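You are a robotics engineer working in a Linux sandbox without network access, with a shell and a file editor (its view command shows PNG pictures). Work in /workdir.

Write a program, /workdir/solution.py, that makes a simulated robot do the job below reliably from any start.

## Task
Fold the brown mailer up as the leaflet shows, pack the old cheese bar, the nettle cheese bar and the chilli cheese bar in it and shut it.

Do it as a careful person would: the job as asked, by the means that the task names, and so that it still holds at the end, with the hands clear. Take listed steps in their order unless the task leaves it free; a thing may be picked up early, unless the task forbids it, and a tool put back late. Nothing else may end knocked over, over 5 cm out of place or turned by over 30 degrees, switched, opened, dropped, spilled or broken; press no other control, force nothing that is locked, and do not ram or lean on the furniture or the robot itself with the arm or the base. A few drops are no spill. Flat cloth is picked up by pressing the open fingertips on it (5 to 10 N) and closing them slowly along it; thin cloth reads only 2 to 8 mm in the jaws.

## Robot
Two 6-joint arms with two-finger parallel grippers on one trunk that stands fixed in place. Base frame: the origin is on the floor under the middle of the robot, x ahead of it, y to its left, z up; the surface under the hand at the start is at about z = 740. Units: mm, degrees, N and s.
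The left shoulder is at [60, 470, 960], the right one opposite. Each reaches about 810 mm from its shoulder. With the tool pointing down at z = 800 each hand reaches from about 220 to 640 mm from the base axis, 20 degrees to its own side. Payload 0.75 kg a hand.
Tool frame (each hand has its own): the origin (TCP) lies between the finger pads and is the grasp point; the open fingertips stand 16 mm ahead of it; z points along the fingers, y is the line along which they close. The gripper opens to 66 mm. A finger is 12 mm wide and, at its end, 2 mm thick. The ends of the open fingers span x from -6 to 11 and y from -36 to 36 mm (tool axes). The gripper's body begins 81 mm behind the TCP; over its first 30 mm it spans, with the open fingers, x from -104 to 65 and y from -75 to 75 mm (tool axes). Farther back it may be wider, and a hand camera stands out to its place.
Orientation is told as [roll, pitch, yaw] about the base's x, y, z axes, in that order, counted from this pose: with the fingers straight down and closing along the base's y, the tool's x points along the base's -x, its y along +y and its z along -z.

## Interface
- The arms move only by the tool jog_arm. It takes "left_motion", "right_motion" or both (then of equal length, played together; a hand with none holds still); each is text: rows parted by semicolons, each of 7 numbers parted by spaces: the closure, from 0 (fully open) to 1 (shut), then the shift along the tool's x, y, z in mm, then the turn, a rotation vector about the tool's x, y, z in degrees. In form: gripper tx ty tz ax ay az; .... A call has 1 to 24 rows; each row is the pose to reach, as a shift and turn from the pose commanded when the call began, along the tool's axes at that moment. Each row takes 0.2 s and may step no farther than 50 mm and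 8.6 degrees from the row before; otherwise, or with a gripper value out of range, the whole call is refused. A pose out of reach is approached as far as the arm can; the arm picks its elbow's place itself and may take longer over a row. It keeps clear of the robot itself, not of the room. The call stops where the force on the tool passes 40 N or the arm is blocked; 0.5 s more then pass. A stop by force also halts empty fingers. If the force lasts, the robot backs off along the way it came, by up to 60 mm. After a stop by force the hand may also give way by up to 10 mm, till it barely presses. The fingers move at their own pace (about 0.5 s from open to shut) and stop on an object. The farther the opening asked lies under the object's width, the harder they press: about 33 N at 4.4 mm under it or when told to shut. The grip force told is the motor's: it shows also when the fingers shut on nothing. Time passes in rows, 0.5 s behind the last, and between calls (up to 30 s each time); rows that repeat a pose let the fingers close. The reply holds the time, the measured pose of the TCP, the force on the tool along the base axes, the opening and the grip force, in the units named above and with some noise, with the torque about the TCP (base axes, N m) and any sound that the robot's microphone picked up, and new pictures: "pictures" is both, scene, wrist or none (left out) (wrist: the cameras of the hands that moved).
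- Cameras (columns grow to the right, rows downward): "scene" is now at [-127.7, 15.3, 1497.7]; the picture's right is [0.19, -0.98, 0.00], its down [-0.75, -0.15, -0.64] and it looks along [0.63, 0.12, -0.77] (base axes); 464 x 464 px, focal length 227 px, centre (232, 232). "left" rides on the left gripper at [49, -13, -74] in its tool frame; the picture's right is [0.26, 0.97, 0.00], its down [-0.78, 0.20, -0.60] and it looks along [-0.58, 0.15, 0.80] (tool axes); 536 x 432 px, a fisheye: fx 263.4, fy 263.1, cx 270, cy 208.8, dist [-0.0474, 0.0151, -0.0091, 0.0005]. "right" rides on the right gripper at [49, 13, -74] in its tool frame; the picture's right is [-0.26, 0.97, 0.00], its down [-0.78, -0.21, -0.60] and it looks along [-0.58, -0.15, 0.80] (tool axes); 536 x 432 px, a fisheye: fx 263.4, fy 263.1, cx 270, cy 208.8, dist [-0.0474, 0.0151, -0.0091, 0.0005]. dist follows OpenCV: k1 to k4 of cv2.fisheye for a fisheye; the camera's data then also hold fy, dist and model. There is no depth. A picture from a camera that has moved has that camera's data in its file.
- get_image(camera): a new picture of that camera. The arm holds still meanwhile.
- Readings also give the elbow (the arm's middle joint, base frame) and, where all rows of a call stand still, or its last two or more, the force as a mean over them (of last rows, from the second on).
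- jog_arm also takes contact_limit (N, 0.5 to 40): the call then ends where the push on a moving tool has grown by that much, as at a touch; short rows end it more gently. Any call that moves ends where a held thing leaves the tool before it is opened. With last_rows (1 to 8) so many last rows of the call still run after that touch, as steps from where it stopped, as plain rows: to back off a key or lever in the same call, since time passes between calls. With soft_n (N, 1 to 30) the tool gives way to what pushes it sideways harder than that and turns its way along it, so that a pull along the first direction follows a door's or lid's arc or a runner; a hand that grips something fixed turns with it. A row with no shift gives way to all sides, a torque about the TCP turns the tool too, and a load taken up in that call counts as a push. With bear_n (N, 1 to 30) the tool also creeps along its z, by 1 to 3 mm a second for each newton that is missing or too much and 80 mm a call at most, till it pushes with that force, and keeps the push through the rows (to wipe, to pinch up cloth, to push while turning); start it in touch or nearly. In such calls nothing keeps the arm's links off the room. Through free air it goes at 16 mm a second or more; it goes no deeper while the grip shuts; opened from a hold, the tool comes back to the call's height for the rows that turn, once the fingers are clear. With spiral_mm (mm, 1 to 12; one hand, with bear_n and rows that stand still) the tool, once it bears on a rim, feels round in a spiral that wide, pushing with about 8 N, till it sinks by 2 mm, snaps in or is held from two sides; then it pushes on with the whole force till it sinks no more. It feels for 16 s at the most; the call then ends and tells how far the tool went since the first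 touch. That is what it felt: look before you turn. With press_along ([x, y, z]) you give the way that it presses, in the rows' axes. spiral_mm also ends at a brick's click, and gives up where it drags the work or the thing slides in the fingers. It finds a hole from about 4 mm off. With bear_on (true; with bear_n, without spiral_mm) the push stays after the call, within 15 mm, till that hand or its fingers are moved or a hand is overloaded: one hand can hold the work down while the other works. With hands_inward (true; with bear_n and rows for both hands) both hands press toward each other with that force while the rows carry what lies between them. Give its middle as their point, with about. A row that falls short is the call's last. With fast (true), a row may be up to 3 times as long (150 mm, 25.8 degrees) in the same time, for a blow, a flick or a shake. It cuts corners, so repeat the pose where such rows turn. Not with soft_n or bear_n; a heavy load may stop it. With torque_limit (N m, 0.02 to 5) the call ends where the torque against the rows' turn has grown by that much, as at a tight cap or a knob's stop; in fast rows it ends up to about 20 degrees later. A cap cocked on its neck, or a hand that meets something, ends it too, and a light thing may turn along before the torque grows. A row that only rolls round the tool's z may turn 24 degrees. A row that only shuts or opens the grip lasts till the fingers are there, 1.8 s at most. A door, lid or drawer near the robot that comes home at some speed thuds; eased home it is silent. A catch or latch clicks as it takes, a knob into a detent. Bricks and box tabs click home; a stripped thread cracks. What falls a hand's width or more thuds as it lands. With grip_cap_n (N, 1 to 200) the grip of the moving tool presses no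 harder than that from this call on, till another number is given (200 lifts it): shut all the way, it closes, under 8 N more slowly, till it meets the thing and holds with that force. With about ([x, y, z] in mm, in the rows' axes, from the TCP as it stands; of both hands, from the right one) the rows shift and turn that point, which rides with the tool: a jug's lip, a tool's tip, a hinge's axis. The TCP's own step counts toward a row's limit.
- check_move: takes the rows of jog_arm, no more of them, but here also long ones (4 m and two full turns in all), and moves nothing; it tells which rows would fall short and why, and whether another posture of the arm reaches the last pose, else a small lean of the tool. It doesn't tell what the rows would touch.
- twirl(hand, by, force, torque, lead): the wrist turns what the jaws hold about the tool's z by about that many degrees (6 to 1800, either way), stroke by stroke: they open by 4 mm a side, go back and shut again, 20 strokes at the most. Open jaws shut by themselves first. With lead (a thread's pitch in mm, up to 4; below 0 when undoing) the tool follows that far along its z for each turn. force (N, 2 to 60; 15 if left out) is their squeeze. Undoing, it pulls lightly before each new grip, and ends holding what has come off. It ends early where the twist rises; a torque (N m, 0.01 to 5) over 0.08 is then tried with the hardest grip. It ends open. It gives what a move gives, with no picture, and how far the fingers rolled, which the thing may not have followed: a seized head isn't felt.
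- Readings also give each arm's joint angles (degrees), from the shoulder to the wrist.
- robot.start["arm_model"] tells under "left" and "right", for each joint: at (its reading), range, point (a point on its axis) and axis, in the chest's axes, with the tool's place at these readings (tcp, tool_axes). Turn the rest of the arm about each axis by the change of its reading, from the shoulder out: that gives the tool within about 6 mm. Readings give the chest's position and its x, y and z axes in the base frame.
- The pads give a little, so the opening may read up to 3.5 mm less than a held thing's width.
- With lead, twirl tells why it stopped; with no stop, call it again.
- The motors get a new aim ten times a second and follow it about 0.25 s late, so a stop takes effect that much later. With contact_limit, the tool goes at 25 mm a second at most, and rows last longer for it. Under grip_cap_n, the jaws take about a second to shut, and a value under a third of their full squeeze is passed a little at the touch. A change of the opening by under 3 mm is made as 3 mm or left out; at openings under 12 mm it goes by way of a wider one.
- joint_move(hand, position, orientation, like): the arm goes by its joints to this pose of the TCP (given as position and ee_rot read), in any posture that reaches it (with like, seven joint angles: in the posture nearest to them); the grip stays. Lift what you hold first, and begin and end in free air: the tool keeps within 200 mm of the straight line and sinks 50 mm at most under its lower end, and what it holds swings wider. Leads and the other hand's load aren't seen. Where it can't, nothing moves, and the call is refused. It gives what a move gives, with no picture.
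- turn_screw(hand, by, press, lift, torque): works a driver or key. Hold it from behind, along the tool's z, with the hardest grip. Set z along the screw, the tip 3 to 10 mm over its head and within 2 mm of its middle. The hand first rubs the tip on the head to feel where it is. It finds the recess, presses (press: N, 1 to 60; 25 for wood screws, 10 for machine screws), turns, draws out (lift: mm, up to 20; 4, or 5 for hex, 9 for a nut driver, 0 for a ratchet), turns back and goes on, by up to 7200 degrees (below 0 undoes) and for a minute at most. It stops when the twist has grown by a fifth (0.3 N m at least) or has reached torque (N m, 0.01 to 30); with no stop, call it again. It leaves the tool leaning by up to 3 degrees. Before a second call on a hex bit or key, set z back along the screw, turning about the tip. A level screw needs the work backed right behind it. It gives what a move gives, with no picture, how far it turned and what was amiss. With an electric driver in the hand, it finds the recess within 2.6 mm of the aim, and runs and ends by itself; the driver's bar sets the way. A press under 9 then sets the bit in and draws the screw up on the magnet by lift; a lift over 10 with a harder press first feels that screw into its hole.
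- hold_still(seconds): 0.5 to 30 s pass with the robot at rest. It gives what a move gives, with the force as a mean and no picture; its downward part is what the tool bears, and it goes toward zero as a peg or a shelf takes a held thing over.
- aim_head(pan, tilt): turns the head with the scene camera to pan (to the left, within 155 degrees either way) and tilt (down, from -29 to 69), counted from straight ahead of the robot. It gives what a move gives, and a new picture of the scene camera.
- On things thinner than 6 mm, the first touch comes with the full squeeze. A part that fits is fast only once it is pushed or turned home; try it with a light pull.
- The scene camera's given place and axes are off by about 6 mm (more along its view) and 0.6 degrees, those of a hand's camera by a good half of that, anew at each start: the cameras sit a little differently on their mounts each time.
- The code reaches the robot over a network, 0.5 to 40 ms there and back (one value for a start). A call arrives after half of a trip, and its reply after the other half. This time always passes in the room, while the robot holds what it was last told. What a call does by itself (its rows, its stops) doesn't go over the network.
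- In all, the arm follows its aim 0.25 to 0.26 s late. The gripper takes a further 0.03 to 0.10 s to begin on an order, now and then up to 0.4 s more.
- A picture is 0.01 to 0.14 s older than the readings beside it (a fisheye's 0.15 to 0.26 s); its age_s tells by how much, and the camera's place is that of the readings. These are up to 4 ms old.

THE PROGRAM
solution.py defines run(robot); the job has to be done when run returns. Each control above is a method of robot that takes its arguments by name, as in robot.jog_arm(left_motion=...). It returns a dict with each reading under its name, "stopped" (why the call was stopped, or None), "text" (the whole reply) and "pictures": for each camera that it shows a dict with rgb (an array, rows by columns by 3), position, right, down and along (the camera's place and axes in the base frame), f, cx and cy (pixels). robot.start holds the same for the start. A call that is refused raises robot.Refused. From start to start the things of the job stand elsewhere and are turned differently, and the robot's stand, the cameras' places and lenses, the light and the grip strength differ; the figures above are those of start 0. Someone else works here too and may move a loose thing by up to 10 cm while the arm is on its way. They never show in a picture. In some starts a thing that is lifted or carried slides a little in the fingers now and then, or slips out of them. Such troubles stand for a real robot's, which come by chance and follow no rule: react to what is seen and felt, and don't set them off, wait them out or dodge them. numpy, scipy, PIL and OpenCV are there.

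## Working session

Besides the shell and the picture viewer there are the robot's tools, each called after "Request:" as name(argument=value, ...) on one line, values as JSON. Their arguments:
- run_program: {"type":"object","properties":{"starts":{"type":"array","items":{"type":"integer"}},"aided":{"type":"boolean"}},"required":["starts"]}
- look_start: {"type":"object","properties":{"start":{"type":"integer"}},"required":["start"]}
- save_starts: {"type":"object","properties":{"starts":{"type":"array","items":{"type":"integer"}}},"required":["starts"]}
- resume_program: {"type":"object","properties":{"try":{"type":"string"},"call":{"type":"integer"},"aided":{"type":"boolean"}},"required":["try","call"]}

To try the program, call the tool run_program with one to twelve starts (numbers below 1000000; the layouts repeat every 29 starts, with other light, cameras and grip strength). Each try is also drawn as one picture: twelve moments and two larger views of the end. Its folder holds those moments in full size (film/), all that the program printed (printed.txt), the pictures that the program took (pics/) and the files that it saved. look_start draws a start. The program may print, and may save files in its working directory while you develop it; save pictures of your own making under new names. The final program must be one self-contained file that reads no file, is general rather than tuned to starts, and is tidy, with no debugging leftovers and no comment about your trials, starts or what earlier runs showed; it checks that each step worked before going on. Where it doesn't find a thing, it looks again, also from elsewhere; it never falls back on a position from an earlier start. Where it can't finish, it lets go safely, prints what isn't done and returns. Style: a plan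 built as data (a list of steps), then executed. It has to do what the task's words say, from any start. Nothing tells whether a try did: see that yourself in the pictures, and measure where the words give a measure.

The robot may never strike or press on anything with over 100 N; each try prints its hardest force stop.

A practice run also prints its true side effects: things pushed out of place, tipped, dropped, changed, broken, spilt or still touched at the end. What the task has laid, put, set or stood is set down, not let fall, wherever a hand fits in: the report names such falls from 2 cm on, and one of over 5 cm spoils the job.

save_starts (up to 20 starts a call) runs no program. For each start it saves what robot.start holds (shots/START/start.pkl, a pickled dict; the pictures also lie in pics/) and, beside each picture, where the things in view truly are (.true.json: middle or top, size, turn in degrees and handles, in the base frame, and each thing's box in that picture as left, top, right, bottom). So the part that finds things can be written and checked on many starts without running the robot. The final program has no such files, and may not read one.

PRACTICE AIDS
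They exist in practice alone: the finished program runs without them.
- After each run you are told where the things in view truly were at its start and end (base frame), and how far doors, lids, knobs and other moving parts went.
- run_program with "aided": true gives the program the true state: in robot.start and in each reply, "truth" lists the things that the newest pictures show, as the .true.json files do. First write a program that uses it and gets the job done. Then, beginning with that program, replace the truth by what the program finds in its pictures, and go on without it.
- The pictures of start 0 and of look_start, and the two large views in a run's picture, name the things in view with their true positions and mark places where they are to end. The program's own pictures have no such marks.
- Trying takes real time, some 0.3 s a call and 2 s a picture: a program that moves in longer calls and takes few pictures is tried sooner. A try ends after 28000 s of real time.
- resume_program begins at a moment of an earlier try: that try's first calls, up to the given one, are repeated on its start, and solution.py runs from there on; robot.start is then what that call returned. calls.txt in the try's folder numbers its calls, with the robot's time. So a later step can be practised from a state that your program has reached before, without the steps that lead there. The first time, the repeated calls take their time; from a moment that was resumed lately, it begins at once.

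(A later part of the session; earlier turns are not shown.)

Request:
run_program(starts=[1000,1001,1002,1003,1004,1005,1006,1007,1008,1009,1010,1011])

```text
start 1000: the program ran to its end; ended at 1269 s after 822 calls; force stops 0; side effects: none; picture: runs/108_start1000/film.png
truly, at the start (base frame, mm): brown mailer middle [367.0, -11.0, 741.0], turned -61.0 degrees; old cheese bar middle [332.0, 313.0, 749.0], turned -113.0 degrees; brown mailer inside top [370.0, -9.0, 743.0], turned -61.0 degrees; nettle cheese bar middle [554.0, 374.0, 749.0], turned 123.0 degrees; chilli cheese bar middle [502.0, -305.0, 749.0], turned -75.0 degrees; brown mailer left back ear middle [382.0, 142.0, 741.0], turned to 0.0 degrees (shut 90.0, open 0.0); brown mailer left inner wall middle [271.0, 163.0, 741.0], turned to 0.0 degrees (shut 90.0, open 0.0); brown mailer left lid wing middle [466.0, 174.0, 741.0], turned to 0.0 degrees (shut 90.0, open 0.0); brown mailer left wall top middle [286.0, 134.0, 741.0], turned to 0.0 degrees (shut 90.0, open 0.0); brown mailer left outer wall middle [302.0, 106.0, 741.0], turned to -0.0 degrees (shut 90.0, open 0.0); brown mailer front wall middle [290.0, -54.0, 741.0], turned to 0.0 degrees (shut 90.0, open 0.0); brown mailer left front ear middle [229.0, 57.0, 741.0], turned to -0.0 degrees (shut 90.0, open 0.0); brown mailer back wall middle [444.0, 32.0, 741.0], turned to -0.0 degrees (shut 90.0, open 0.0); brown mailer lid middle [520.0, 74.0, 741.0], turned to -0.0 degrees (shut 90.0, open 0.0); brown mailer right front ear middle [352.0, -163.0, 741.0], turned to -0.0 degrees (shut 90.0, open 0.0); brown mailer right outer wall middle [431.0, -127.0, 741.0], turned to -0.0 degrees (shut 90.0, open 0.0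)
truly, at the end (base frame, mm): brown mailer right wall top middle [400.0, -102.0, 801.0], turned to 88.3 degrees (shut 90.0, open 0.0); brown mailer left wall top middle [385.0, 98.0, 800.0], turned to 90.5 degrees (shut 90.0, open 0.0); brown mailer right outer wall middle [400.0, -105.0, 771.0], turned to 89.5 degrees (shut 90.0, open 0.0); brown mailer right inner wall middle [400.0, -98.0, 772.0], turned to 91.0 degrees (shut 90.0, open 0.0); brown mailer left outer wall middle [385.0, 102.0, 771.0], turned to 89.5 degrees (shut 90.0, open 0.0); brown mailer left lid wing middle [386.0, 90.0, 777.0], turned to 89.0 degrees (shut 90.0, open 0.0)
truly, parts that move: brown mailer left back ear turns from 90 (shut) to 0 (open) degrees: 0 at the start, -4.9 to 147.3 on the way, 89.5 at the end; brown mailer left inner wall turns from 90 (shut) to 0 (open) degrees: 0 at the start, 0 to 106.6 on the way, 88.8 at the end; brown mailer left lid wing turns from 90 (shut) to 0 (open) degrees: 0 at the start, 0 to 155.6 on the way, 89 at the end; brown mailer left wall top turns from 90 (shut) to 0 (open) degrees: 0 at the start, -0.2 to 98.8 on the way, 90.5 at the end; brown mailer left outer wall turns from 90 (shut) to 0 (open) degrees: -0 at the start, -0 to 90.4 on the way, 89.5 at the end; brown mailer front wall turns from 90 (shut) to 0 (open) degrees: 0 at the start, 0 to 140.8 on the way, 89.3 at the end; brown mailer left front ear turns from 90 (shut) to 0 (open) degrees: -0 at the start, -12.6 to 144.3 on the way, 89.5 at the end; brown mailer back wall turns from 90 (shut) to 0 (open) degrees: -0 at the start, -0 to 143.3 on the way, 91.2 at the end
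done

start 1001: the program ran to its end; ended at 1313 s after 847 calls; force stops 1, the hardest at 40 N; side effects: none; picture: runs/108_start1001/film.png
truly, at the start (base frame, mm): brown mailer middle [295.0, -10.0, 741.0], turned -116.0 degrees; old cheese bar middle [346.0, 326.0, 749.0], turned -134.0 degrees; brown mailer inside top [299.0, -12.0, 743.0], turned -116.0 degrees; nettle cheese bar middle [491.0, 204.0, 749.0], turned -67.0 degrees; chilli cheese bar middle [444.0, -336.0, 749.0], turned -125.0 degrees; brown mailer left inner wall middle [381.0, 168.0, 741.0], turned to 0.0 degrees (shut 90.0, open 0.0); brown mailer left wall top middle [367.0, 139.0, 741.0], turned to 0.0 degrees (shut 90.0, open 0.0); brown mailer left outer wall middle [353.0, 109.0, 741.0], turned to -0.0 degrees (shut 90.0, open 0.0); brown mailer left front ear middle [272.0, 141.0, 741.0], turned to -0.0 degrees (shut 90.0, open 0.0); brown mailer left back ear middle [429.0, 65.0, 741.0], turned to 0.0 degrees (shut 90.0, open 0.0); brown mailer right outer wall middle [238.0, -130.0, 741.0], turned to -0.0 degrees (shut 90.0, open 0.0); brown mailer back wall middle [375.0, -49.0, 741.0], turned to -0.0 degrees (shut 90.0, open 0.0); brown mailer right back ear middle [319.0, -162.0, 741.0], turned to 0.0 degrees (shut 90.0, open 0.0); brown mailer right wall top middle [223.0, -160.0, 741.0], turned to 0.0 degrees (shut 90.0, open 0.0); brown mailer left lid wing middle [504.0, 15.0, 741.0], turned to 0.0 degrees (shut 90.0, open 0.0); brown mailer front wall middle [216.0, 28.0, 741.0], turned to 0.0 degrees (shut 90.0, open 0.0)
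truly, at the end (base frame, mm): brown mailer right wall top middle [397.0, -110.0, 801.0], turned to 89.8 degrees (shut 90.0, open 0.0); brown mailer left wall top middle [368.0, 89.0, 801.0], turned to 88.9 degrees (shut 90.0, open 0.0); brown mailer right outer wall middle [397.0, -113.0, 771.0], turned to 89.5 degrees (shut 90.0, open 0.0); brown mailer right inner wall middle [396.0, -106.0, 772.0], turned to 89.5 degrees (shut 90.0, open 0.0); brown mailer left outer wall middle [368.0, 92.0, 771.0], turned to 89.5 degrees (shut 90.0, open 0.0); brown mailer left lid wing middle [369.0, 79.0, 777.0], turned to 93.2 degrees (shut 90.0, open 0.0)
truly, parts that move: brown mailer left inner wall turns from 90 (shut) to 0 (open) degrees: 0 at the start, -0.2 to 106.3 on the way, 90.4 at the end; brown mailer left wall top turns from 90 (shut) to 0 (open) degrees: 0 at the start, 0 to 98.8 on the way, 88.9 at the end; brown mailer left outer wall turns from 90 (shut) to 0 (open) degrees: -0 at the start, -0.1 to 90.3 on the way, 89.5 at the end; brown mailer left front ear turns from 90 (shut) to 0 (open) degrees: -0 at the start, -11.1 to 145.4 on the way, 89.5 at the end; brown mailer left back ear turns from 90 (shut) to 0 (open) degrees: 0 at the start, -4.7 to 145.6 on the way, 89.5 at the end; brown mailer right outer wall turns from 90 (shut) to 0 (open) degrees: -0 at the start, -0.1 to 90.3 on the way, 89.5 at the end; brown mailer back wall turns from 90 (shut) to 0 (open) degrees: -0 at the start, -0 to 143.3 on the way, 91.2 at the end; brown mailer right back ear turns from 90 (shut) to 0 (open) degrees: 0 at the start, -19.4 to 147.7 on the way, 89.5 at the end
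done

start 1002: the program ran to its end; ended at 1299 s after 856 calls; force stops 0; side effects: none; picture: runs/108_start1002/film.png
truly, at the start (base frame, mm): brown mailer middle [322.0, -2.0, 741.0], turned -60.0 degrees; old cheese bar middle [296.0, 419.0, 749.0], turned -27.0 degrees; brown mailer inside top [325.0, 0.0, 743.0], turned -60.0 degrees; nettle cheese bar middle [514.0, 237.0, 749.0], turned 11.0 degrees; chilli cheese bar middle [487.0, -246.0, 749.0], turned 4.0 degrees; brown mailer right outer wall middle [388.0, -117.0, 741.0], turned to -0.0 degrees (shut 90.0, open 0.0); brown mailer right front ear middle [309.0, -155.0, 741.0], turned to -0.0 degrees (shut 90.0, open 0.0); brown mailer right wall top middle [405.0, -145.0, 741.0], turned to 0.0 degrees (shut 90.0, open 0.0); brown mailer front wall middle [245.0, -46.0, 741.0], turned to 0.0 degrees (shut 90.0, open 0.0); brown mailer right back ear middle [460.0, -67.0, 741.0], turned to 0.0 degrees (shut 90.0, open 0.0); brown mailer right inner wall middle [421.0, -173.0, 741.0], turned to 0.0 degrees (shut 90.0, open 0.0); brown mailer back wall middle [398.0, 43.0, 741.0], turned to -0.0 degrees (shut 90.0, open 0.0); brown mailer left lid wing middle [417.0, 185.0, 741.0], turned to 0.0 degrees (shut 90.0, open 0.0); brown mailer left back ear middle [334.0, 151.0, 741.0], turned to 0.0 degrees (shut 90.0, open 0.0); brown mailer right lid wing middle [531.0, -11.0, 741.0], turned to 0.0 degrees (shut 90.0, open 0.0); brown mailer left outer wall middle [255.0, 113.0, 741.0], turned to -0.0 degrees (shut 90.0, open 0.0)
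truly, at the end (base frame, mm): brown mailer left wall top middle [402.0, 103.0, 801.0], turned to 89.5 degrees (shut 90.0, open 0.0); brown mailer right wall top middle [375.0, -95.0, 801.0], turned to 87.9 degrees (shut 90.0, open 0.0); brown mailer left outer wall middle [402.0, 107.0, 771.0], turned to 89.5 degrees (shut 90.0, open 0.0); brown mailer right outer wall middle [374.0, -99.0, 771.0], turned to 89.5 degrees (shut 90.0, open 0.0); brown mailer left lid wing middle [400.0, 95.0, 777.0], turned to 91.5 degrees (shut 90.0, open 0.0); brown mailer right inner wall middle [375.0, -91.0, 772.0], turned to 91.4 degrees (shut 90.0, open 0.0)
truly, parts that move: brown mailer right outer wall turns from 90 (shut) to 0 (open) degrees: -0 at the start, -0.1 to 90.3 on the way, 89.5 at the end; brown mailer right front ear turns from 90 (shut) to 0 (open) degrees: -0 at the start, -14.8 to 148.7 on the way, 89.5 at the end; brown mailer right wall top turns from 90 (shut) to 0 (open) degrees: 0 at the start, 0 to 96.2 on the way, 87.9 at the end; brown mailer front wall turns from 90 (shut) to 0 (open) degrees: 0 at the start, 0 to 141.9 on the way, 89.3 at the end; brown mailer right back ear turns from 90 (shut) to 0 (open) degrees: 0 at the start, -1.1 to 146.9 on the way, 89.5 at the end; brown mailer right inner wall turns from 90 (shut) to 0 (open) degrees: 0 at the start, 0 to 110.5 on the way, 91.4 at the end; brown mailer back wall turns from 90 (shut) to 0 (open) degrees: -0 at the start, -0 to 142.7 on the way, 91.2 at the end; brown mailer left lid wing turns from 90 (shut) to 0 (open) degrees: 0 at the start, 0 to 156.3 on the way, 91.5 at the end
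pack the chilli cheese bar: the fingers missed the chilli bar
done

start 1003: the program ran to its end; ended at 1269 s after 835 calls; force stops 0; side effects: none; picture: runs/108_start1003/film.png
truly, at the start (base frame, mm): brown mailer middle [355.0, 78.0, 741.0], turned -117.0 degrees; old cheese bar middle [330.0, 357.0, 749.0], turned -112.0 degrees; brown mailer inside top [358.0, 77.0, 743.0], turned -117.0 degrees; nettle cheese bar middle [595.0, 220.0, 749.0], turned 50.0 degrees; chilli cheese bar middle [431.0, -345.0, 749.0], turned 142.0 degrees; brown mailer left inner wall middle [445.0, 255.0, 741.0], turned to 0.0 degrees (shut 90.0, open 0.0); brown mailer left wall top middle [430.0, 226.0, 741.0], turned to 0.0 degrees (shut 90.0, open 0.0); brown mailer left outer wall middle [415.0, 197.0, 741.0], turned to -0.0 degrees (shut 90.0, open 0.0); brown mailer left front ear middle [335.0, 230.0, 741.0], turned to -0.0 degrees (shut 90.0, open 0.0); brown mailer left back ear middle [490.0, 151.0, 741.0], turned to 0.0 degrees (shut 90.0, open 0.0); brown mailer front wall middle [276.0, 119.0, 741.0], turned to 0.0 degrees (shut 90.0, open 0.0); brown mailer left lid wing middle [564.0, 99.0, 741.0], turned to 0.0 degrees (shut 90.0, open 0.0); brown mailer back wall middle [433.0, 38.0, 741.0], turned to -0.0 degrees (shut 90.0, open 0.0); brown mailer right wall top middle [279.0, -69.0, 741.0], turned to 0.0 degrees (shut 90.0, open 0.0); brown mailer right outer wall middle [294.0, -40.0, 741.0], turned to -0.0 degrees (shut 90.0, open 0.0); brown mailer right inner wall middle [264.0, -98.0, 741.0], turned to 0.0 degrees (shut 90.0, open 0.0)
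truly, at the end (base frame, mm): brown mailer left wall top middle [394.0, 108.0, 801.0], turned to 89.7 degrees (shut 90.0, open 0.0); brown mailer left outer wall middle [394.0, 111.0, 771.0], turned to 89.5 degrees (shut 90.0, open 0.0); brown mailer right wall top middle [384.0, -92.0, 801.0], turned to 88.1 degrees (shut 90.0, open 0.0); brown mailer left lid wing middle [393.0, 99.0, 776.0], turned to 92.8 degrees (shut 90.0, open 0.0); brown mailer right outer wall middle [384.0, -96.0, 771.0], turned to 89.5 degrees (shut 90.0, open 0.0); brown mailer right inner wall middle [384.0, -88.0, 772.0], turned to 91.2 degrees (shut 90.0, open 0.0)
truly, parts that move: brown mailer left inner wall turns from 90 (shut) to 0 (open) degrees: 0 at the start, 0 to 107 on the way, 89.6 at the end; brown mailer left wall top turns from 90 (shut) to 0 (open) degrees: 0 at the start, -0.1 to 99 on the way, 89.7 at the end; brown mailer left outer wall turns from 90 (shut) to 0 (open) degrees: -0 at the start, -0.1 to 90.4 on the way, 89.5 at the end; brown mailer left front ear turns from 90 (shut) to 0 (open) degrees: -0 at the start, -22.4 to 145.7 on the way, 89.5 at the end; brown mailer left back ear turns from 90 (shut) to 0 (open) degrees: 0 at the start, -17.8 to 145.8 on the way, 89.5 at the end; brown mailer front wall turns from 90 (shut) to 0 (open) degrees: 0 at the start, 0 to 144.4 on the way, 89.3 at the end; brown mailer left lid wing turns from 90 (shut) to 0 (open) degrees: 0 at the start, 0 to 156.5 on the way, 92.8 at the end; brown mailer back wall turns from 90 (shut) to 0 (open) degrees: -0 at the start, -0 to 143.3 on the way, 91.1 at the end
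done

start 1004: the program ran to its end; ended at 1231 s after 793 calls; force stops 0; side effects: none; picture: runs/108_start1004/film.png
truly, at the start (base frame, mm): brown mailer middle [339.0, -81.0, 741.0], turned -112.0 degrees; old cheese bar middle [521.0, 151.0, 749.0], turned 89.0 degrees; brown mailer inside top [342.0, -83.0, 743.0], turned -112.0 degrees; nettle cheese bar middle [410.0, 226.0, 749.0], turned -131.0 degrees; chilli cheese bar middle [314.0, -443.0, 749.0], turned 0.0 degrees; brown mailer left front ear middle [304.0, 68.0, 741.0], turned to -0.0 degrees (shut 90.0, open 0.0); brown mailer left wall top middle [400.0, 73.0, 741.0], turned to 0.0 degrees (shut 90.0, open 0.0); brown mailer left inner wall middle [412.0, 103.0, 741.0], turned to 0.0 degrees (shut 90.0, open 0.0); brown mailer left outer wall middle [388.0, 42.0, 741.0], turned to -0.0 degrees (shut 90.0, open 0.0); brown mailer left back ear middle [466.0, 3.0, 741.0], turned to 0.0 degrees (shut 90.0, open 0.0); brown mailer front wall middle [257.0, -49.0, 741.0], turned to 0.0 degrees (shut 90.0, open 0.0); brown mailer right back ear middle [373.0, -231.0, 741.0], turned to 0.0 degrees (shut 90.0, open 0.0); brown mailer right lid wing middle [460.0, -253.0, 741.0], turned to 0.0 degrees (shut 90.0, open 0.0); brown mailer right wall top middle [277.0, -236.0, 741.0], turned to 0.0 degrees (shut 90.0, open 0.0); brown mailer right outer wall middle [289.0, -205.0, 741.0], turned to -0.0 degrees (shut 90.0, open 0.0); brown mailer right inner wall middle [265.0, -266.0, 741.0], turned to 0.0 degrees (shut 90.0, open 0.0)
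truly, at the end (base frame, mm): brown mailer left wall top middle [396.0, 106.0, 801.0], turned to 89.2 degrees (shut 90.0, open 0.0); brown mailer right wall top middle [376.0, -94.0, 801.0], turned to 87.1 degrees (shut 90.0, open 0.0); brown mailer left outer wall middle [396.0, 109.0, 771.0], turned to 89.5 degrees (shut 90.0, open 0.0); brown mailer right outer wall middle [376.0, -97.0, 771.0], turned to 89.5 degrees (shut 90.0, open 0.0); brown mailer right inner wall middle [376.0, -90.0, 772.0], turned to 92.2 degrees (shut 90.0, open 0.0); brown mailer left lid wing middle [395.0, 97.0, 776.0], turned to 91.7 degrees (shut 90.0, open 0.0)
truly, parts that move: brown mailer left front ear turns from 90 (shut) to 0 (open) degrees: -0 at the start, -12 to 143.6 on the way, 89.5 at the end; brown mailer left wall top turns from 90 (shut) to 0 (open) degrees: 0 at the start, 0 to 98.7 on the way, 89.2 at the end; brown mailer left inner wall turns from 90 (shut) to 0 (open) degrees: 0 at the start, 0 to 107.4 on the way, 90.1 at the end; brown mailer left outer wall turns from 90 (shut) to 0 (open) degrees: -0 at the start, -0.1 to 90.3 on the way, 89.5 at the end; brown mailer left back ear turns from 90 (shut) to 0 (open) degrees: 0 at the start, -15 to 144.8 on the way, 89.5 at the end; brown mailer front wall turns from 90 (shut) to 0 (open) degrees: 0 at the start, 0 to 140.5 on the way, 89.2 at the end; brown mailer right back ear turns from 90 (shut) to 0 (open) degrees: 0 at the start, -1.1 to 146.2 on the way, 89.5 at the end; brown mailer right lid wing turns from 90 (shut) to 0 (open) degrees: 0 at the start, 0 to 153.8 on the way, 90.3 at the end
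done

start 1005: the program ran to its end; ended at 1147 s after 846 calls; force stops 0; side effects: none; picture: runs/108_start1005/film.png
truly, at the start (base frame, mm): brown mailer middle [370.0, 39.0, 741.0], turned -95.0 degrees; old cheese bar middle [411.0, 369.0, 749.0], turned -141.0 degrees; brown mailer inside top [374.0, 39.0, 743.0], turned -95.0 degrees; nettle cheese bar middle [654.0, 180.0, 749.0], turned -92.0 degrees; chilli cheese bar middle [436.0, -393.0, 749.0], turned 121.0 degrees; brown mailer left wall top middle [384.0, 204.0, 741.0], turned to 0.0 degrees (shut 90.0, open 0.0); brown mailer left outer wall middle [382.0, 172.0, 741.0], turned to -0.0 degrees (shut 90.0, open 0.0); brown mailer left inner wall middle [387.0, 236.0, 741.0], turned to 0.0 degrees (shut 90.0, open 0.0); brown mailer left back ear middle [468.0, 157.0, 741.0], turned to 0.0 degrees (shut 90.0, open 0.0); brown mailer left front ear middle [294.0, 172.0, 741.0], turned to -0.0 degrees (shut 90.0, open 0.0); brown mailer left lid wing middle [556.0, 137.0, 741.0], turned to 0.0 degrees (shut 90.0, open 0.0); brown mailer back wall middle [458.0, 31.0, 741.0], turned to -0.0 degrees (shut 90.0, open 0.0); brown mailer front wall middle [282.0, 47.0, 741.0], turned to 0.0 degrees (shut 90.0, open 0.0); brown mailer lid middle [545.0, 24.0, 741.0], turned to -0.0 degrees (shut 90.0, open 0.0); brown mailer right front ear middle [272.0, -79.0, 741.0], turned to -0.0 degrees (shut 90.0, open 0.0); brown mailer right outer wall middle [359.0, -93.0, 741.0], turned to -0.0 degrees (shut 90.0, open 0.0)
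truly, at the end (base frame, mm): brown mailer middle [300.0, -51.0, 799.0], turned -101.0 degrees; old cheese bar middle [438.0, 482.0, 749.0], turned 152.0 degrees; brown mailer inside top [303.0, -51.0, 796.0], turned -101.0 degrees; nettle cheese bar middle [586.0, 300.0, 749.0], turned -45.0 degrees; chilli cheese bar middle [445.0, -493.0, 749.0], turned -33.0 degrees; brown mailer right wall top middle [316.0, -201.0, 809.0], turned to 47.0 degrees (shut 90.0, open 0.0); brown mailer right inner wall middle [335.0, -177.0, 813.0], turned to 64.6 degrees (shut 90.0, open 0.0); brown mailer right front ear middle [303.0, -154.0, 842.0], turned to 88.3 degrees (shut 90.0, open 0.0); brown mailer right outer wall middle [297.0, -176.0, 804.0], turned to 45.9 degrees (shut 90.0, open 0.0); brown mailer left inner wall middle [341.0, 143.0, 800.0], turned to 0.7 degrees (shut 90.0, open 0.0); brown mailer right back ear middle [321.0, -159.0, 768.0], turned to 84.5 degrees (shut 90.0, open 0.0); brown mailer right lid wing middle [407.0, -187.0, 742.0], turned to 1.3 degrees (shut 90.0, open 0.0); brown mailer left wall top middle [333.0, 112.0, 799.0], turned to 0.9 degrees (shut 90.0, open 0.0); brown mailer front wall middle [314.0, -53.0, 867.0], turned to 81.8 degrees (shut 90.0, open 0.0); brown mailer left outer wall middle [326.0, 80.0, 799.0], turned to 1.2 degrees (shut 90.0, open 0.0); brown mailer left front ear middle [342.0, 46.0, 843.0], turned to 84.7 degrees (shut 90.0, open 0.0)
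truly, parts that move: brown mailer left wall top turns from 90 (shut) to 0 (open) degrees: 0 at the start, 0 to 4.5 on the way, 0.9 at the end; brown mailer left outer wall turns from 90 (shut) to 0 (open) degrees: -0 at the start, -0 to 1.9 on the way, 1.2 at the end; brown mailer left inner wall turns from 90 (shut) to 0 (open) degrees: 0 at the start, 0 to 3.2 on the way, 0.7 at the end; brown mailer left back ear turns from 90 (shut) to 0 (open) degrees: 0 at the start, -12.6 to 144.3 on the way, 84.6 at the end; brown mailer left front ear turns from 90 (shut) to 0 (open) degrees: -0 at the start, -17.9 to 144.1 on the way, 84.7 at the end; brown mailer left lid wing turns from 90 (shut) to 0 (open) degrees: 0 at the start, 0 to 0.1 on the way, 0.1 at the end; brown mailer back wall turns from 90 (shut) to 0 (open) degrees: -0 at the start, -0 to 140.8 on the way, 76.8 at the end; brown mailer front wall turns from 90 (shut) to 0 (open) degrees: 0 at the start, 0 to 142.8 on the way, 81.8 at the end
roll the right side wall in: the mailer cannot be made out
roll the right side wall in: the mailer cannot be made out
roll the right side wall in: the mailer cannot be made out
roll the right side wall in: the right hand cannot reach
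roll the right side wall in: the mailer cannot be made out
roll the right side wall in: the mailer cannot be made out
roll the right side wall in: the right hand cannot reach
roll the right side wall in: the mailer cannot be made out
not done: roll the right side wall in; roll the left side wall in; pack the old cheese bar; pack the nettle cheese bar; pack the chilli cheese bar; bend the lid's left wing and its tuck; bend the lid's right wing and its tuck; bend the tuck square; tuck the lid in; press the lid home

start 1006: the program ran to its end; ended at 1223 s after 797 calls; force stops 0; side effects: none; picture: runs/108_start1006/film.png
truly, at the start (base frame, mm): brown mailer middle [349.0, 52.0, 741.0], turned -130.0 degrees; old cheese bar middle [326.0, 443.0, 749.0], turned 44.0 degrees; brown mailer inside top [352.0, 50.0, 743.0], turned -130.0 degrees; nettle cheese bar middle [490.0, 349.0, 749.0], turned 94.0 degrees; chilli cheese bar middle [375.0, -298.0, 749.0], turned 103.0 degrees; brown mailer back wall middle [417.0, -5.0, 741.0], turned to -0.0 degrees (shut 90.0, open 0.0); brown mailer right back ear middle [335.0, -100.0, 741.0], turned to 0.0 degrees (shut 90.0, open 0.0); brown mailer right outer wall middle [263.0, -50.0, 741.0], turned to -0.0 degrees (shut 90.0, open 0.0); brown mailer right wall top middle [242.0, -75.0, 741.0], turned to 0.0 degrees (shut 90.0, open 0.0); brown mailer lid middle [483.0, -60.0, 741.0], turned to -0.0 degrees (shut 90.0, open 0.0); brown mailer right lid wing middle [411.0, -148.0, 741.0], turned to 0.0 degrees (shut 90.0, open 0.0); brown mailer front wall middle [281.0, 109.0, 741.0], turned to 0.0 degrees (shut 90.0, open 0.0); brown mailer right inner wall middle [221.0, -100.0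, 741.0], turned to 0.0 degrees (shut 90.0, open 0.0); brown mailer right front ear middle [201.0, 12.0, 741.0], turned to -0.0 degrees (shut 90.0, open 0.0); brown mailer left back ear middle [496.0, 93.0, 741.0], turned to 0.0 degrees (shut 90.0, open 0.0); brown mailer left outer wall middle [434.0, 154.0, 741.0], turned to -0.0 degrees (shut 90.0, open 0.0)
truly, at the end (base frame, mm): brown mailer right wall top middle [404.0, -113.0, 801.0], turned to 87.6 degrees (shut 90.0, open 0.0); brown mailer right outer wall middle [405.0, -116.0, 771.0], turned to 89.5 degrees (shut 90.0, open 0.0); brown mailer right inner wall middle [404.0, -109.0, 772.0], turned to 91.7 degrees (shut 90.0, open 0.0); brown mailer left wall top middle [378.0, 86.0, 800.0], turned to 91.6 degrees (shut 90.0, open 0.0); brown mailer left outer wall middle [377.0, 89.0, 771.0], turned to 89.5 degrees (shut 90.0, open 0.0); brown mailer left lid wing middle [379.0, 77.0, 776.0], turned to 92.4 degrees (shut 90.0, open 0.0)
truly, parts that move: brown mailer back wall turns from 90 (shut) to 0 (open) degrees: -0 at the start, -0 to 143.6 on the way, 91.2 at the end; brown mailer right back ear turns from 90 (shut) to 0 (open) degrees: 0 at the start, -19.8 to 146.6 on the way, 89.5 at the end; brown mailer right outer wall turns from 90 (shut) to 0 (open) degrees: -0 at the start, -0.1 to 90.3 on the way, 89.5 at the end; brown mailer right wall top turns from 90 (shut) to 0 (open) degrees: 0 at the start, -0.2 to 97.2 on the way, 87.6 at the end; brown mailer lid turns from 90 (shut) to 0 (open) degrees: -0 at the start, -0.5 to 91.2 on the way, 91.1 at the end; brown mailer right lid wing turns from 90 (shut) to 0 (open) degrees: 0 at the start, 0 to 155.3 on the way, 92 at the end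; brown mailer front wall turns from 90 (shut) to 0 (open) degrees: 0 at the start, 0 to 143.2 on the way, 89.3 at the end; brown mailer right inner wall turns from 90 (shut) to 0 (open) degrees: 0 at the start, 0 to 110 on the way, 91.7 at the end
done

start 1007: the program ran to its end; ended at 1218 s after 801 calls; force stops 0; side effects: none; picture: runs/108_start1007/film.png
truly, at the start (base frame, mm): brown mailer middle [287.0, 14.0, 741.0], turned -89.0 degrees; old cheese bar middle [375.0, 402.0, 749.0], turned 161.0 degrees; brown mailer inside top [291.0, 14.0, 743.0], turned -89.0 degrees; nettle cheese bar middle [563.0, 276.0, 749.0], turned 154.0 degrees; chilli cheese bar middle [437.0, -252.0, 749.0], turned 133.0 degrees; brown mailer left back ear middle [372.0, 141.0, 741.0], turned to 0.0 degrees (shut 90.0, open 0.0); brown mailer left inner wall middle [284.0, 212.0, 741.0], turned to 0.0 degrees (shut 90.0, open 0.0); brown mailer left lid wing middle [462.0, 130.0, 741.0], turned to 0.0 degrees (shut 90.0, open 0.0); brown mailer left wall top middle [284.0, 180.0, 741.0], turned to 0.0 degrees (shut 90.0, open 0.0); brown mailer left outer wall middle [285.0, 147.0, 741.0], turned to -0.0 degrees (shut 90.0, open 0.0); brown mailer right outer wall middle [289.0, -119.0, 741.0], turned to -0.0 degrees (shut 90.0, open 0.0); brown mailer back wall middle [376.0, 15.0, 741.0], turned to -0.0 degrees (shut 90.0, open 0.0); brown mailer right wall top middle [289.0, -152.0, 741.0], turned to 0.0 degrees (shut 90.0, open 0.0); brown mailer front wall middle [199.0, 13.0, 741.0], turned to 0.0 degrees (shut 90.0, open 0.0); brown mailer right back ear middle [376.0, -111.0, 741.0], turned to 0.0 degrees (shut 90.0, open 0.0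); brown mailer right front ear middle [202.0, -113.0, 741.0], turned to -0.0 degrees (shut 90.0, open 0.0)
truly, at the end (base frame, mm): brown mailer right wall top middle [401.0, -104.0, 800.0], turned to 91.8 degrees (shut 90.0, open 0.0); brown mailer left wall top middle [391.0, 96.0, 800.0], turned to 90.7 degrees (shut 90.0, open 0.0); brown mailer right outer wall middle [401.0, -108.0, 771.0], turned to 89.5 degrees (shut 90.0, open 0.0); brown mailer right inner wall middle [401.0, -100.0, 771.0], turned to 87.5 degrees (shut 90.0, open 0.0); brown mailer left outer wall middle [391.0, 99.0, 771.0], turned to 89.5 degrees (shut 90.0, open 0.0); brown mailer left lid wing middle [392.0, 87.0, 776.0], turned to 92.6 degrees (shut 90.0, open 0.0)
truly, parts that move: brown mailer left back ear turns from 90 (shut) to 0 (open) degrees: 0 at the start, -1.2 to 145 on the way, 89.5 at the end; brown mailer left inner wall turns from 90 (shut) to 0 (open) degrees: 0 at the start, 0 to 110.1 on the way, 88.6 at the end; brown mailer left lid wing turns from 90 (shut) to 0 (open) degrees: 0 at the start, 0 to 156.1 on the way, 92.6 at the end; brown mailer left wall top turns from 90 (shut) to 0 (open) degrees: 0 at the start, 0 to 99 on the way, 90.7 at the end; brown mailer left outer wall turns from 90 (shut) to 0 (open) degrees: -0 at the start, -0.1 to 90.4 on the way, 89.5 at the end; brown mailer right outer wall turns from 90 (shut) to 0 (open) degrees: -0 at the start, -0.1 to 90.3 on the way, 89.5 at the end; brown mailer back wall turns from 90 (shut) to 0 (open) degrees: -0 at the start, -0 to 141.5 on the way, 91.2 at the end; brown mailer right wall top turns from 90 (shut) to 0 (open) degrees: 0 at the start, 0 to 95.3 on the way, 91.8 at the end
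done

start 1008: the program ran to its end; ended at 1214 s after 780 calls; force stops 0; side effects: none; picture: runs/108_start1008/film.png
truly, at the start (base frame, mm): brown mailer middle [353.0, 81.0, 741.0], turned -100.0 degrees; old cheese bar middle [450.0, 474.0, 749.0], turned 86.0 degrees; brown mailer inside top [357.0, 80.0, 743.0], turned -100.0 degrees; nettle cheese bar middle [560.0, 316.0, 749.0], turned 177.0 degrees; chilli cheese bar middle [532.0, -158.0, 749.0], turned 78.0 degrees; brown mailer left inner wall middle [387.0, 276.0, 741.0], turned to 0.0 degrees (shut 90.0, open 0.0); brown mailer left wall top middle [381.0, 244.0, 741.0], turned to 0.0 degrees (shut 90.0, open 0.0); brown mailer left front ear middle [289.0, 220.0, 741.0], turned to -0.0 degrees (shut 90.0, open 0.0); brown mailer left outer wall middle [376.0, 212.0, 741.0], turned to -0.0 degrees (shut 90.0, open 0.0); brown mailer right outer wall middle [331.0, -50.0, 741.0], turned to -0.0 degrees (shut 90.0, open 0.0); brown mailer right front ear middle [246.0, -29.0, 741.0], turned to -0.0 degrees (shut 90.0, open 0.0); brown mailer right wall top middle [325.0, -83.0, 741.0], turned to 0.0 degrees (shut 90.0, open 0.0); brown mailer right inner wall middle [320.0, -115.0, 741.0], turned to 0.0 degrees (shut 90.0, open 0.0); brown mailer right back ear middle [418.0, -58.0, 741.0], turned to 0.0 degrees (shut 90.0, open 0.0); brown mailer front wall middle [266.0, 96.0, 741.0], turned to 0.0 degrees (shut 90.0, open 0.0); brown mailer left back ear middle [461.0, 190.0, 741.0], turned to 0.0 degrees (shut 90.0, open 0.0)
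truly, at the end (base frame, mm): brown mailer left wall top middle [411.0, 104.0, 801.0], turned to 88.3 degrees (shut 90.0, open 0.0); brown mailer right wall top middle [404.0, -96.0, 801.0], turned to 88.2 degrees (shut 90.0, open 0.0); brown mailer left outer wall middle [412.0, 107.0, 771.0], turned to 89.5 degrees (shut 90.0, open 0.0); brown mailer right outer wall middle [404.0, -100.0, 771.0], turned to 89.5 degrees (shut 90.0, open 0.0); brown mailer left lid wing middle [411.0, 95.0, 777.0], turned to 91.3 degrees (shut 90.0, open 0.0); brown mailer right inner wall middle [404.0, -93.0, 772.0], turned to 91.1 degrees (shut 90.0, open 0.0)
truly, parts that move: brown mailer left inner wall turns from 90 (shut) to 0 (open) degrees: 0 at the start, 0 to 106.7 on the way, 91 at the end; brown mailer left wall top turns from 90 (shut) to 0 (open) degrees: 0 at the start, -0.1 to 98.9 on the way, 88.3 at the end; brown mailer left front ear turns from 90 (shut) to 0 (open) degrees: -0 at the start, -14.6 to 144.2 on the way, 89.5 at the end; brown mailer left outer wall turns from 90 (shut) to 0 (open) degrees: -0 at the start, -0.1 to 90.4 on the way, 89.5 at the end; brown mailer right outer wall turns from 90 (shut) to 0 (open) degrees: -0 at the start, -0.1 to 90.3 on the way, 89.5 at the end; brown mailer right front ear turns from 90 (shut) to 0 (open) degrees: -0 at the start, -14.6 to 146.6 on the way, 89.5 at the end; brown mailer right wall top turns from 90 (shut) to 0 (open) degrees: 0 at the start, -0.1 to 97.2 on the way, 88.2 at the end; brown mailer right inner wall turns from 90 (shut) to 0 (open) degrees: 0 at the start, 0 to 108.7 on the way, 91.1 at the end
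done

start 1009: the program ran to its end; ended at 1241 s after 800 calls; force stops 0; side effects: none; picture: runs/108_start1009/film.png
truly, at the start (base frame, mm): brown mailer middle [331.0, -40.0, 741.0], turned -110.0 degrees; old cheese bar middle [501.0, 209.0, 749.0], turned 53.0 degrees; brown mailer inside top [335.0, -41.0, 743.0], turned -110.0 degrees; nettle cheese bar middle [565.0, 427.0, 749.0], turned 161.0 degrees; chilli cheese bar middle [316.0, -383.0, 749.0], turned 159.0 degrees; brown mailer right back ear middle [369.0, -188.0, 741.0], turned to 0.0 degrees (shut 90.0, open 0.0); brown mailer back wall middle [414.0, -71.0, 741.0], turned to -0.0 degrees (shut 90.0, open 0.0); brown mailer right lid wing middle [457.0, -208.0, 741.0], turned to 0.0 degrees (shut 90.0, open 0.0); brown mailer right outer wall middle [285.0, -165.0, 741.0], turned to -0.0 degrees (shut 90.0, open 0.0); brown mailer lid middle [496.0, -101.0, 741.0], turned to -0.0 degrees (shut 90.0, open 0.0); brown mailer right wall top middle [274.0, -195.0, 741.0], turned to 0.0 degrees (shut 90.0, open 0.0); brown mailer right inner wall middle [262.0, -226.0, 741.0], turned to 0.0 degrees (shut 90.0, open 0.0); brown mailer right front ear middle [206.0, -128.0, 741.0], turned to -0.0 degrees (shut 90.0, open 0.0); brown mailer tuck flap middle [574.0, -130.0, 741.0], turned to -0.0 degrees (shut 90.0, open 0.0); brown mailer left inner wall middle [400.0, 146.0, 741.0], turned to 0.0 degrees (shut 90.0, open 0.0); brown mailer front wall middle [248.0, -9.0, 741.0], turned to 0.0 degrees (shut 90.0, open 0.0)
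truly, at the end (base frame, mm): brown mailer right wall top middle [402.0, -104.0, 801.0], turned to 88.2 degrees (shut 90.0, open 0.0); brown mailer left wall top middle [388.0, 96.0, 801.0], turned to 88.3 degrees (shut 90.0, open 0.0); brown mailer right outer wall middle [403.0, -108.0, 771.0], turned to 89.5 degrees (shut 90.0, open 0.0); brown mailer left outer wall middle [388.0, 99.0, 771.0], turned to 89.5 degrees (shut 90.0, open 0.0); brown mailer right inner wall middle [402.0, -100.0, 772.0], turned to 91.1 degrees (shut 90.0, open 0.0); brown mailer left lid wing middle [389.0, 86.0, 777.0], turned to 93.7 degrees (shut 90.0, open 0.0)
truly, parts that move: brown mailer right back ear turns from 90 (shut) to 0 (open) degrees: 0 at the start, -17.3 to 146.6 on the way, 89.5 at the end; brown mailer back wall turns from 90 (shut) to 0 (open) degrees: -0 at the start, -0 to 142.9 on the way, 91.2 at the end; brown mailer right lid wing turns from 90 (shut) to 0 (open) degrees: 0 at the start, 0 to 157.2 on the way, 93.3 at the end; brown mailer right outer wall turns from 90 (shut) to 0 (open) degrees: -0 at the start, -0.1 to 90.3 on the way, 89.5 at the end; brown mailer lid turns from 90 (shut) to 0 (open) degrees: -0 at the start, -1.9 to 91.1 on the way, 90.7 at the end; brown mailer right wall top turns from 90 (shut) to 0 (open) degrees: 0 at the start, 0 to 97.6 on the way, 88.2 at the end; brown mailer right inner wall turns from 90 (shut) to 0 (open) degrees: 0 at the start, 0 to 110.9 on the way, 91.1 at the end; brown mailer right front ear turns from 90 (shut) to 0 (open) degrees: -0 at the start, -13.2 to 149 on the way, 89.5 at the end
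done

start 1010: the program ran to its end; ended at 1358 s after 887 calls; force stops 0; side effects: none; picture: runs/108_start1010/film.png
truly, at the start (base frame, mm): brown mailer middle [348.0, -67.0, 741.0], turned -84.0 degrees; old cheese bar middle [296.0, 201.0, 749.0], turned 179.0 degrees; brown mailer inside top [352.0, -67.0, 743.0], turned -84.0 degrees; nettle cheese bar middle [315.0, 361.0, 749.0], turned -142.0 degrees; chilli cheese bar middle [440.0, -398.0, 749.0], turned -36.0 degrees; brown mailer right outer wall middle [363.0, -199.0, 741.0], turned to -0.0 degrees (shut 90.0, open 0.0); brown mailer right wall top middle [367.0, -232.0, 741.0], turned to 0.0 degrees (shut 90.0, open 0.0); brown mailer right back ear middle [449.0, -183.0, 741.0], turned to 0.0 degrees (shut 90.0, open 0.0); brown mailer right inner wall middle [371.0, -264.0, 741.0], turned to 0.0 degrees (shut 90.0, open 0.0); brown mailer right front ear middle [276.0, -202.0, 741.0], turned to -0.0 degrees (shut 90.0, open 0.0); brown mailer left inner wall middle [326.0, 130.0, 741.0], turned to 0.0 degrees (shut 90.0, open 0.0); brown mailer left wall top middle [330.0, 98.0, 741.0], turned to 0.0 degrees (shut 90.0, open 0.0); brown mailer left outer wall middle [334.0, 65.0, 741.0], turned to -0.0 degrees (shut 90.0, open 0.0); brown mailer back wall middle [437.0, -57.0, 741.0], turned to -0.0 degrees (shut 90.0, open 0.0); brown mailer front wall middle [261.0, -77.0, 741.0], turned to 0.0 degrees (shut 90.0, open 0.0); brown mailer left back ear middle [421.0, 68.0, 741.0], turned to 0.0 degrees (shut 90.0, open 0.0)
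truly, at the end (base frame, mm): brown mailer right wall top middle [382.0, -110.0, 801.0], turned to 87.2 degrees (shut 90.0, open 0.0); brown mailer left wall top middle [380.0, 91.0, 800.0], turned to 93.2 degrees (shut 90.0, open 0.0); brown mailer right outer wall middle [382.0, -113.0, 771.0], turned to 89.5 degrees (shut 90.0, open 0.0); brown mailer right inner wall middle [382.0, -106.0, 772.0], turned to 92.1 degrees (shut 90.0, open 0.0); brown mailer left outer wall middle [380.0, 94.0, 771.0], turned to 89.5 degrees (shut 90.0, open 0.0); brown mailer left lid wing middle [380.0, 81.0, 776.0], turned to 92.2 degrees (shut 90.0, open 0.0)
truly, parts that move: brown mailer right outer wall turns from 90 (shut) to 0 (open) degrees: -0 at the start, -0.1 to 90.4 on the way, 89.5 at the end; brown mailer right wall top turns from 90 (shut) to 0 (open) degrees: 0 at the start, -0.2 to 89.9 on the way, 87.2 at the end; brown mailer right back ear turns from 90 (shut) to 0 (open) degrees: 0 at the start, -18.3 to 146 on the way, 89.5 at the end; brown mailer right inner wall turns from 90 (shut) to 0 (open) degrees: 0 at the start, 0 to 110.1 on the way, 92.1 at the end; brown mailer right front ear turns from 90 (shut) to 0 (open) degrees: -0 at the start, -7.8 to 146.9 on the way, 89.5 at the end; brown mailer left inner wall turns from 90 (shut) to 0 (open) degrees: 0 at the start, 0 to 105 on the way, 86.1 at the end; brown mailer left wall top turns from 90 (shut) to 0 (open) degrees: 0 at the start, 0 to 98.3 on the way, 93.2 at the end; brown mailer left outer wall turns from 90 (shut) to 0 (open) degrees: -0 at the start, -0.1 to 90.3 on the way, 89.5 at the end
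roll the left side wall in: the fingers do not hold a rolled wall
done

start 1011: the program ran to its end; ended at 1256 s after 830 calls; force stops 0; side effects: none; picture: runs/108_start1011/film.png
truly, at the start (base frame, mm): brown mailer middle [321.0, -53.0, 741.0], turned -106.0 degrees; old cheese bar middle [398.0, 216.0, 749.0], turned 112.0 degrees; brown mailer inside top [325.0, -54.0, 743.0], turned -106.0 degrees; nettle cheese bar middle [301.0, 350.0, 749.0], turned 75.0 degrees; chilli cheese bar middle [443.0, -408.0, 749.0], turned -170.0 degrees; brown mailer left inner wall middle [376.0, 137.0, 741.0], turned to 0.0 degrees (shut 90.0, open 0.0); brown mailer left wall top middle [367.0, 106.0, 741.0], turned to 0.0 degrees (shut 90.0, open 0.0); brown mailer left front ear middle [272.0, 92.0, 741.0], turned to -0.0 degrees (shut 90.0, open 0.0); brown mailer left outer wall middle [358.0, 75.0, 741.0], turned to -0.0 degrees (shut 90.0, open 0.0); brown mailer right outer wall middle [285.0, -181.0, 741.0], turned to -0.0 degrees (shut 90.0, open 0.0); brown mailer right back ear middle [370.0, -198.0, 741.0], turned to 0.0 degrees (shut 90.0, open 0.0); brown mailer right wall top middle [275.0, -213.0, 741.0], turned to 0.0 degrees (shut 90.0, open 0.0); brown mailer left back ear middle [440.0, 44.0, 741.0], turned to 0.0 degrees (shut 90.0, open 0.0); brown mailer back wall middle [406.0, -78.0, 741.0], turned to -0.0 degrees (shut 90.0, open 0.0); brown mailer right inner wall middle [267.0, -244.0, 741.0], turned to 0.0 degrees (shut 90.0, open 0.0); brown mailer right front ear middle [203.0, -150.0, 741.0], turned to -0.0 degrees (shut 90.0, open 0.0)
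truly, at the end (base frame, mm): brown mailer right wall top middle [391.0, -99.0, 801.0], turned to 88.2 degrees (shut 90.0, open 0.0); brown mailer left wall top middle [375.0, 101.0, 801.0], turned to 89.4 degrees (shut 90.0, open 0.0); brown mailer right outer wall middle [391.0, -102.0, 771.0], turned to 89.5 degrees (shut 90.0, open 0.0); brown mailer left outer wall middle [375.0, 104.0, 771.0], turned to 89.5 degrees (shut 90.0, open 0.0); brown mailer right inner wall middle [390.0, -95.0, 772.0], turned to 91.1 degrees (shut 90.0, open 0.0); brown mailer left lid wing middle [376.0, 92.0, 776.0], turned to 92.0 degrees (shut 90.0, open 0.0)
truly, parts that move: brown mailer left inner wall turns from 90 (shut) to 0 (open) degrees: 0 at the start, 0 to 107.2 on the way, 89.9 at the end; brown mailer left wall top turns from 90 (shut) to 0 (open) degrees: 0 at the start, -0.3 to 98.7 on the way, 89.4 at the end; brown mailer left front ear turns from 90 (shut) to 0 (open) degrees: -0 at the start, -19.8 to 143.3 on the way, 89.5 at the end; brown mailer left outer wall turns from 90 (shut) to 0 (open) degrees: -0 at the start, -0.1 to 90.4 on the way, 89.5 at the end; brown mailer right outer wall turns from 90 (shut) to 0 (open) degrees: -0 at the start, -0.1 to 90.6 on the way, 89.5 at the end; brown mailer right back ear turns from 90 (shut) to 0 (open) degrees: 0 at the start, -18.5 to 147.7 on the way, 89.5 at the end; brown mailer right wall top turns from 90 (shut) to 0 (open) degrees: 0 at the start, 0 to 98.8 on the way, 88.2 at the end; brown mailer left back ear turns from 90 (shut) to 0 (open) degrees: 0 at the start, -4.6 to 145.5 on the way, 89.5 at the end
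lay the blank out: the fingers missed the old bar
done
```

```bash
cd /workdir; head -5 runs/108_start1005/calls.txt | cut -c1-200; grep -n -i "stop\|force on" runs/108_start1001/calls.txt | cut -c1-300 | head; cat runs/108_start1001/printed.txt | tail -3; ls runs/108_start1005/film runs/108_start1005/pics | head -30; ls runs/108_start1005/pics | wc -l
```

```text
1 1.2 s joint_move
2 2.3 s joint_move
3 3.7 s joint_move
4 5.0 s joint_move
5 6.0 s aim_head
done
runs/108_start1005/film:
00_0s.png
01_38s.png
02_105s.png
03_167s.png
04_330s.png
05_513s.png
06_707s.png
07_820s.png
08_934s.png
09_1015s.png
10_1120s.png
11_1147s.png

runs/108_start1005/pics:
000_left.json
000_left.png
000_right.json
000_right.png
000_scene.json
000_scene.png
006_scene.json
006_scene.png
009_scene.json
009_scene.png
013_left.json
013_left.png
018_left.json
018_left.png
021_left.json
368
```

View /workdir/runs/108_start1005/film.png

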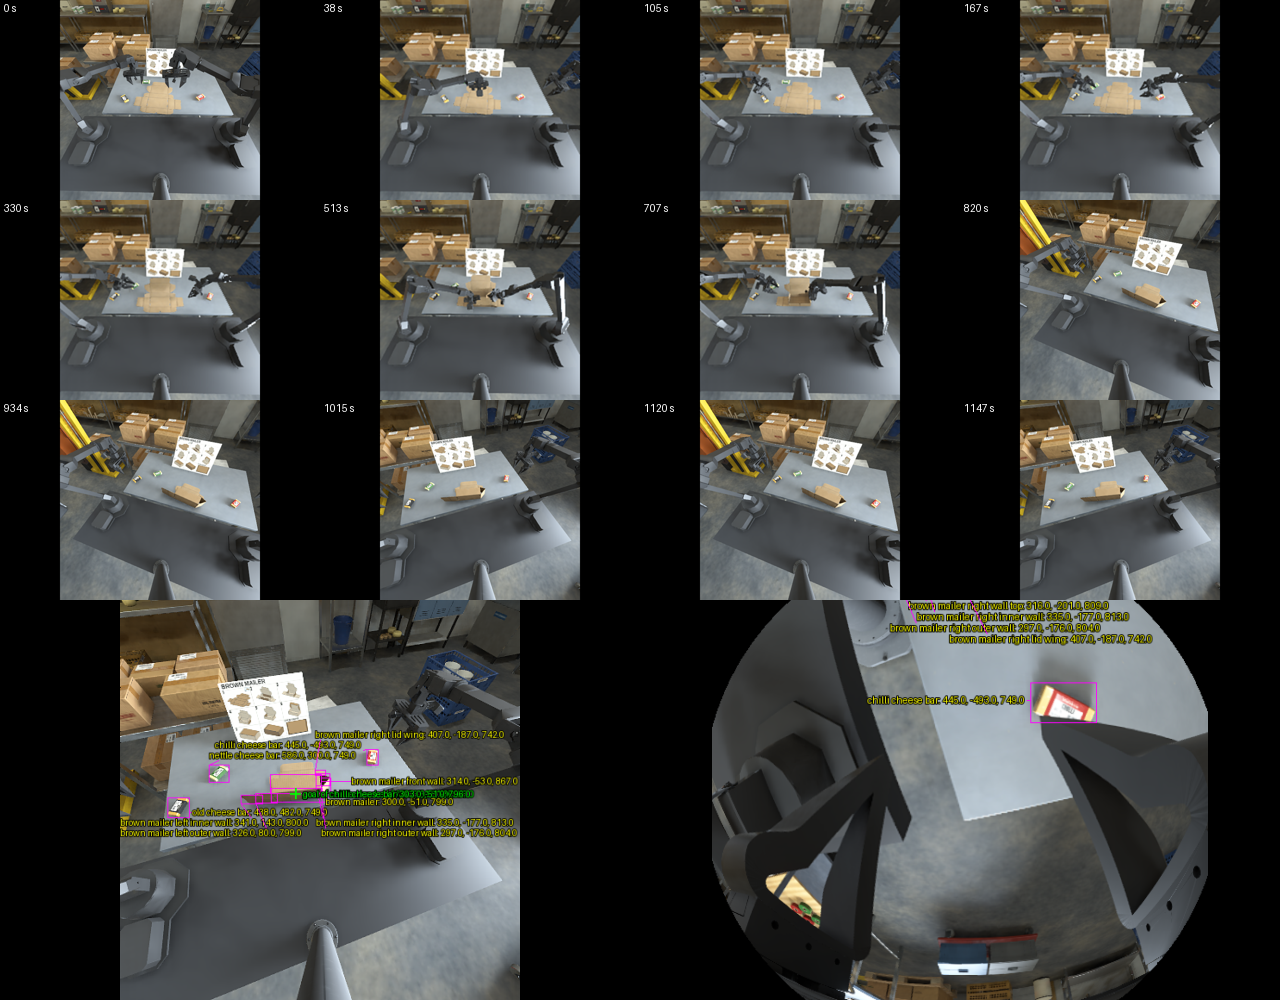

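```bash
cd /workdir; cat src/x3.py src/x4.py | cut -c1-260; sed -n '430,520p' runs/108_start1005/calls.txt | awk '{printf "%s:%s:%s ", $1,$2,substr($4,1,5)}'; ./b.sh
```

```text
def run(robot):
    rig=Rig(robot,Scene()); sc=rig.scene
    view=survey(rig); sc.place=find_mailer(view,{}); print(sc.place,sc.bars,len(sc.leaflet))
    learn_arms(rig)
    look(rig)
    tp=vec(*truth_state(robot.start)[0][:3])
    for side in (1,-1):
        h=rig.hands[side]; old=np.array(CAL[19][h.name][:17])
        for turn,at in ((leaning(90,15,90),(20,40,3)),(leaning(90,45,90),(20,200,3)),(leaning(90,45,0),(-25,100,50)),(leaning(90,2,0),(87,100,3)),(leaning(180,2,90),(-59,35,3)),(leaning(180,15,180),(-37,100,42)),(leaning(90,62,-90),(60,120,100))):
            rig.use(sc.place,side); aim=rig.target(h.aim,Way(at=vec(*at),turn=turn,finger=0)); q=rig.posture(h,[aim])
            if q is None: continue
            p,R=h.true_pose(q,old); rig.use(tp,side)
            print(side,at,rig.axes.T@(p+R@fingertip(0,66)-rig.origin)-at)
_hear=Rig.hear
def hear(self,reply):
    print('   >',reply['time_s'],truth(reply),np.round(reply['right_position']),np.round(reply['right_wrist_force']),'op%.1f'%reply['right_opening'],'ff%.0f'%reply['right_finger_force'],reply.get('heard') or '',reply.get('stopped') or '')
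    return _hear(self,reply)
Rig.hear=hear
def run(robot):
    rig=restore(robot); rig.use((375,-8,2),-1); h=rig.near
    h.settle(robot.start); rig.hear(robot.start)
    h.aim=rig.target(h.aim,Way(finger=-1,gap=61,grip=51,push=(0,0,-24))); h.command=h.follow(h.aim)
    try:
        VARIANT(rig)
        rig.move([Way(gap=OPEN, time=0.4), Way(push=(0, 0, 0), time=0.4), Way(by=(0, 0, 25))], grip_cap_n=200)
        rig.wait(1)
    except Trouble as t: print(t)
def v1(rig): rig.move([Way(), Way(push=(0, 0, -6), time=0.4)], grip_cap_n=2)
def v2(rig):
    h=rig.near; a=rig.target(h.aim,Way(push=(0,0,-4))); row=(a.grip,*h.follow(a))
    rig.hear(rig.robot.jog_arm(right_motion=h.spell([row,row,row]),grip_cap_n=2))
def v3(rig):
    rig.move([Way(push=(0, 0, -17))], grip_cap_n=9); rig.move([Way(push=(0, 0, -11))], grip_cap_n=5); rig.move([Way(push=(0, 0, -5))], grip_cap_n=2)
VARIANT=v3
430:641.3:get_i 431:643.7:joint 432:645.0:joint 433:646.2:joint 434:647.5:joint 435:648.8:joint 436:650.0:joint 437:653.1:jog_a 438:654.5:jog_a 439:655.4:jog_a 440:660.7:jog_a 441:665.0:jog_a 442:668.5:hold_ 443:671.7:jog_a 444:675.0:jog_a 445:677.1:jog_a 446:680.0:jog_a 447:683.6:jog_a 448:684.8:joint 449:686.0:joint 450:687.3:joint 451:688.5:joint 452:689.7:joint 453:691.1:joint 454:692.4:joint 455:693.8:joint 456:695.1:jog_a 457:696.2:hold_ 458:696.2:get_i 459:696.2:get_i 460:697.5:joint 461:698.8:joint 462:699.9:hold_ 463:700.0:get_i 464:700.0:get_i 465:702.5:joint 466:703.7:joint 467:706.6:jog_a 468:707.7:jog_a 469:708.6:jog_a 470:711.6:jog_a 471:712.9:joint 472:714.3:joint 473:715.7:joint 474:717.4:jog_a 475:718.5:hold_ 476:718.5:get_i 477:718.5:get_i 478:719.8:joint 479:721.2:joint 480:722.3:hold_ 481:722.3:get_i 482:722.3:get_i 483:724.7:joint 484:726.1:joint 485:728.8:jog_a 486:731.1:jog_a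 487:734.1:jog_a 488:737.6:jog_a 489:738.9:joint 490:740.2:joint 491:741.6:joint 492:742.9:joint 493:744.7:jog_a 494:745.8:hold_ 495:745.8:get_i 496:745.8:get_i 497:747.1:joint 498:748.4:joint 499:749.5:hold_ 500:749.5:get_i 501:749.5:get_i 502:752.0:joint 503:753.2:joint 504:756.1:jog_a 505:757.2:jog_a 506:758.1:jog_a 507:761.1:jog_a 508:762.3:joint 509:763.8:joint 510:765.2:joint 511:766.9:jog_a 512:768.0:hold_ 513:768.0:get_i 514:768.0:get_i 515:769.3:joint 516:770.7:joint 517:771.8:hold_ 518:771.8:get_i 519:771.8:get_i 520:774.2:joint 
```

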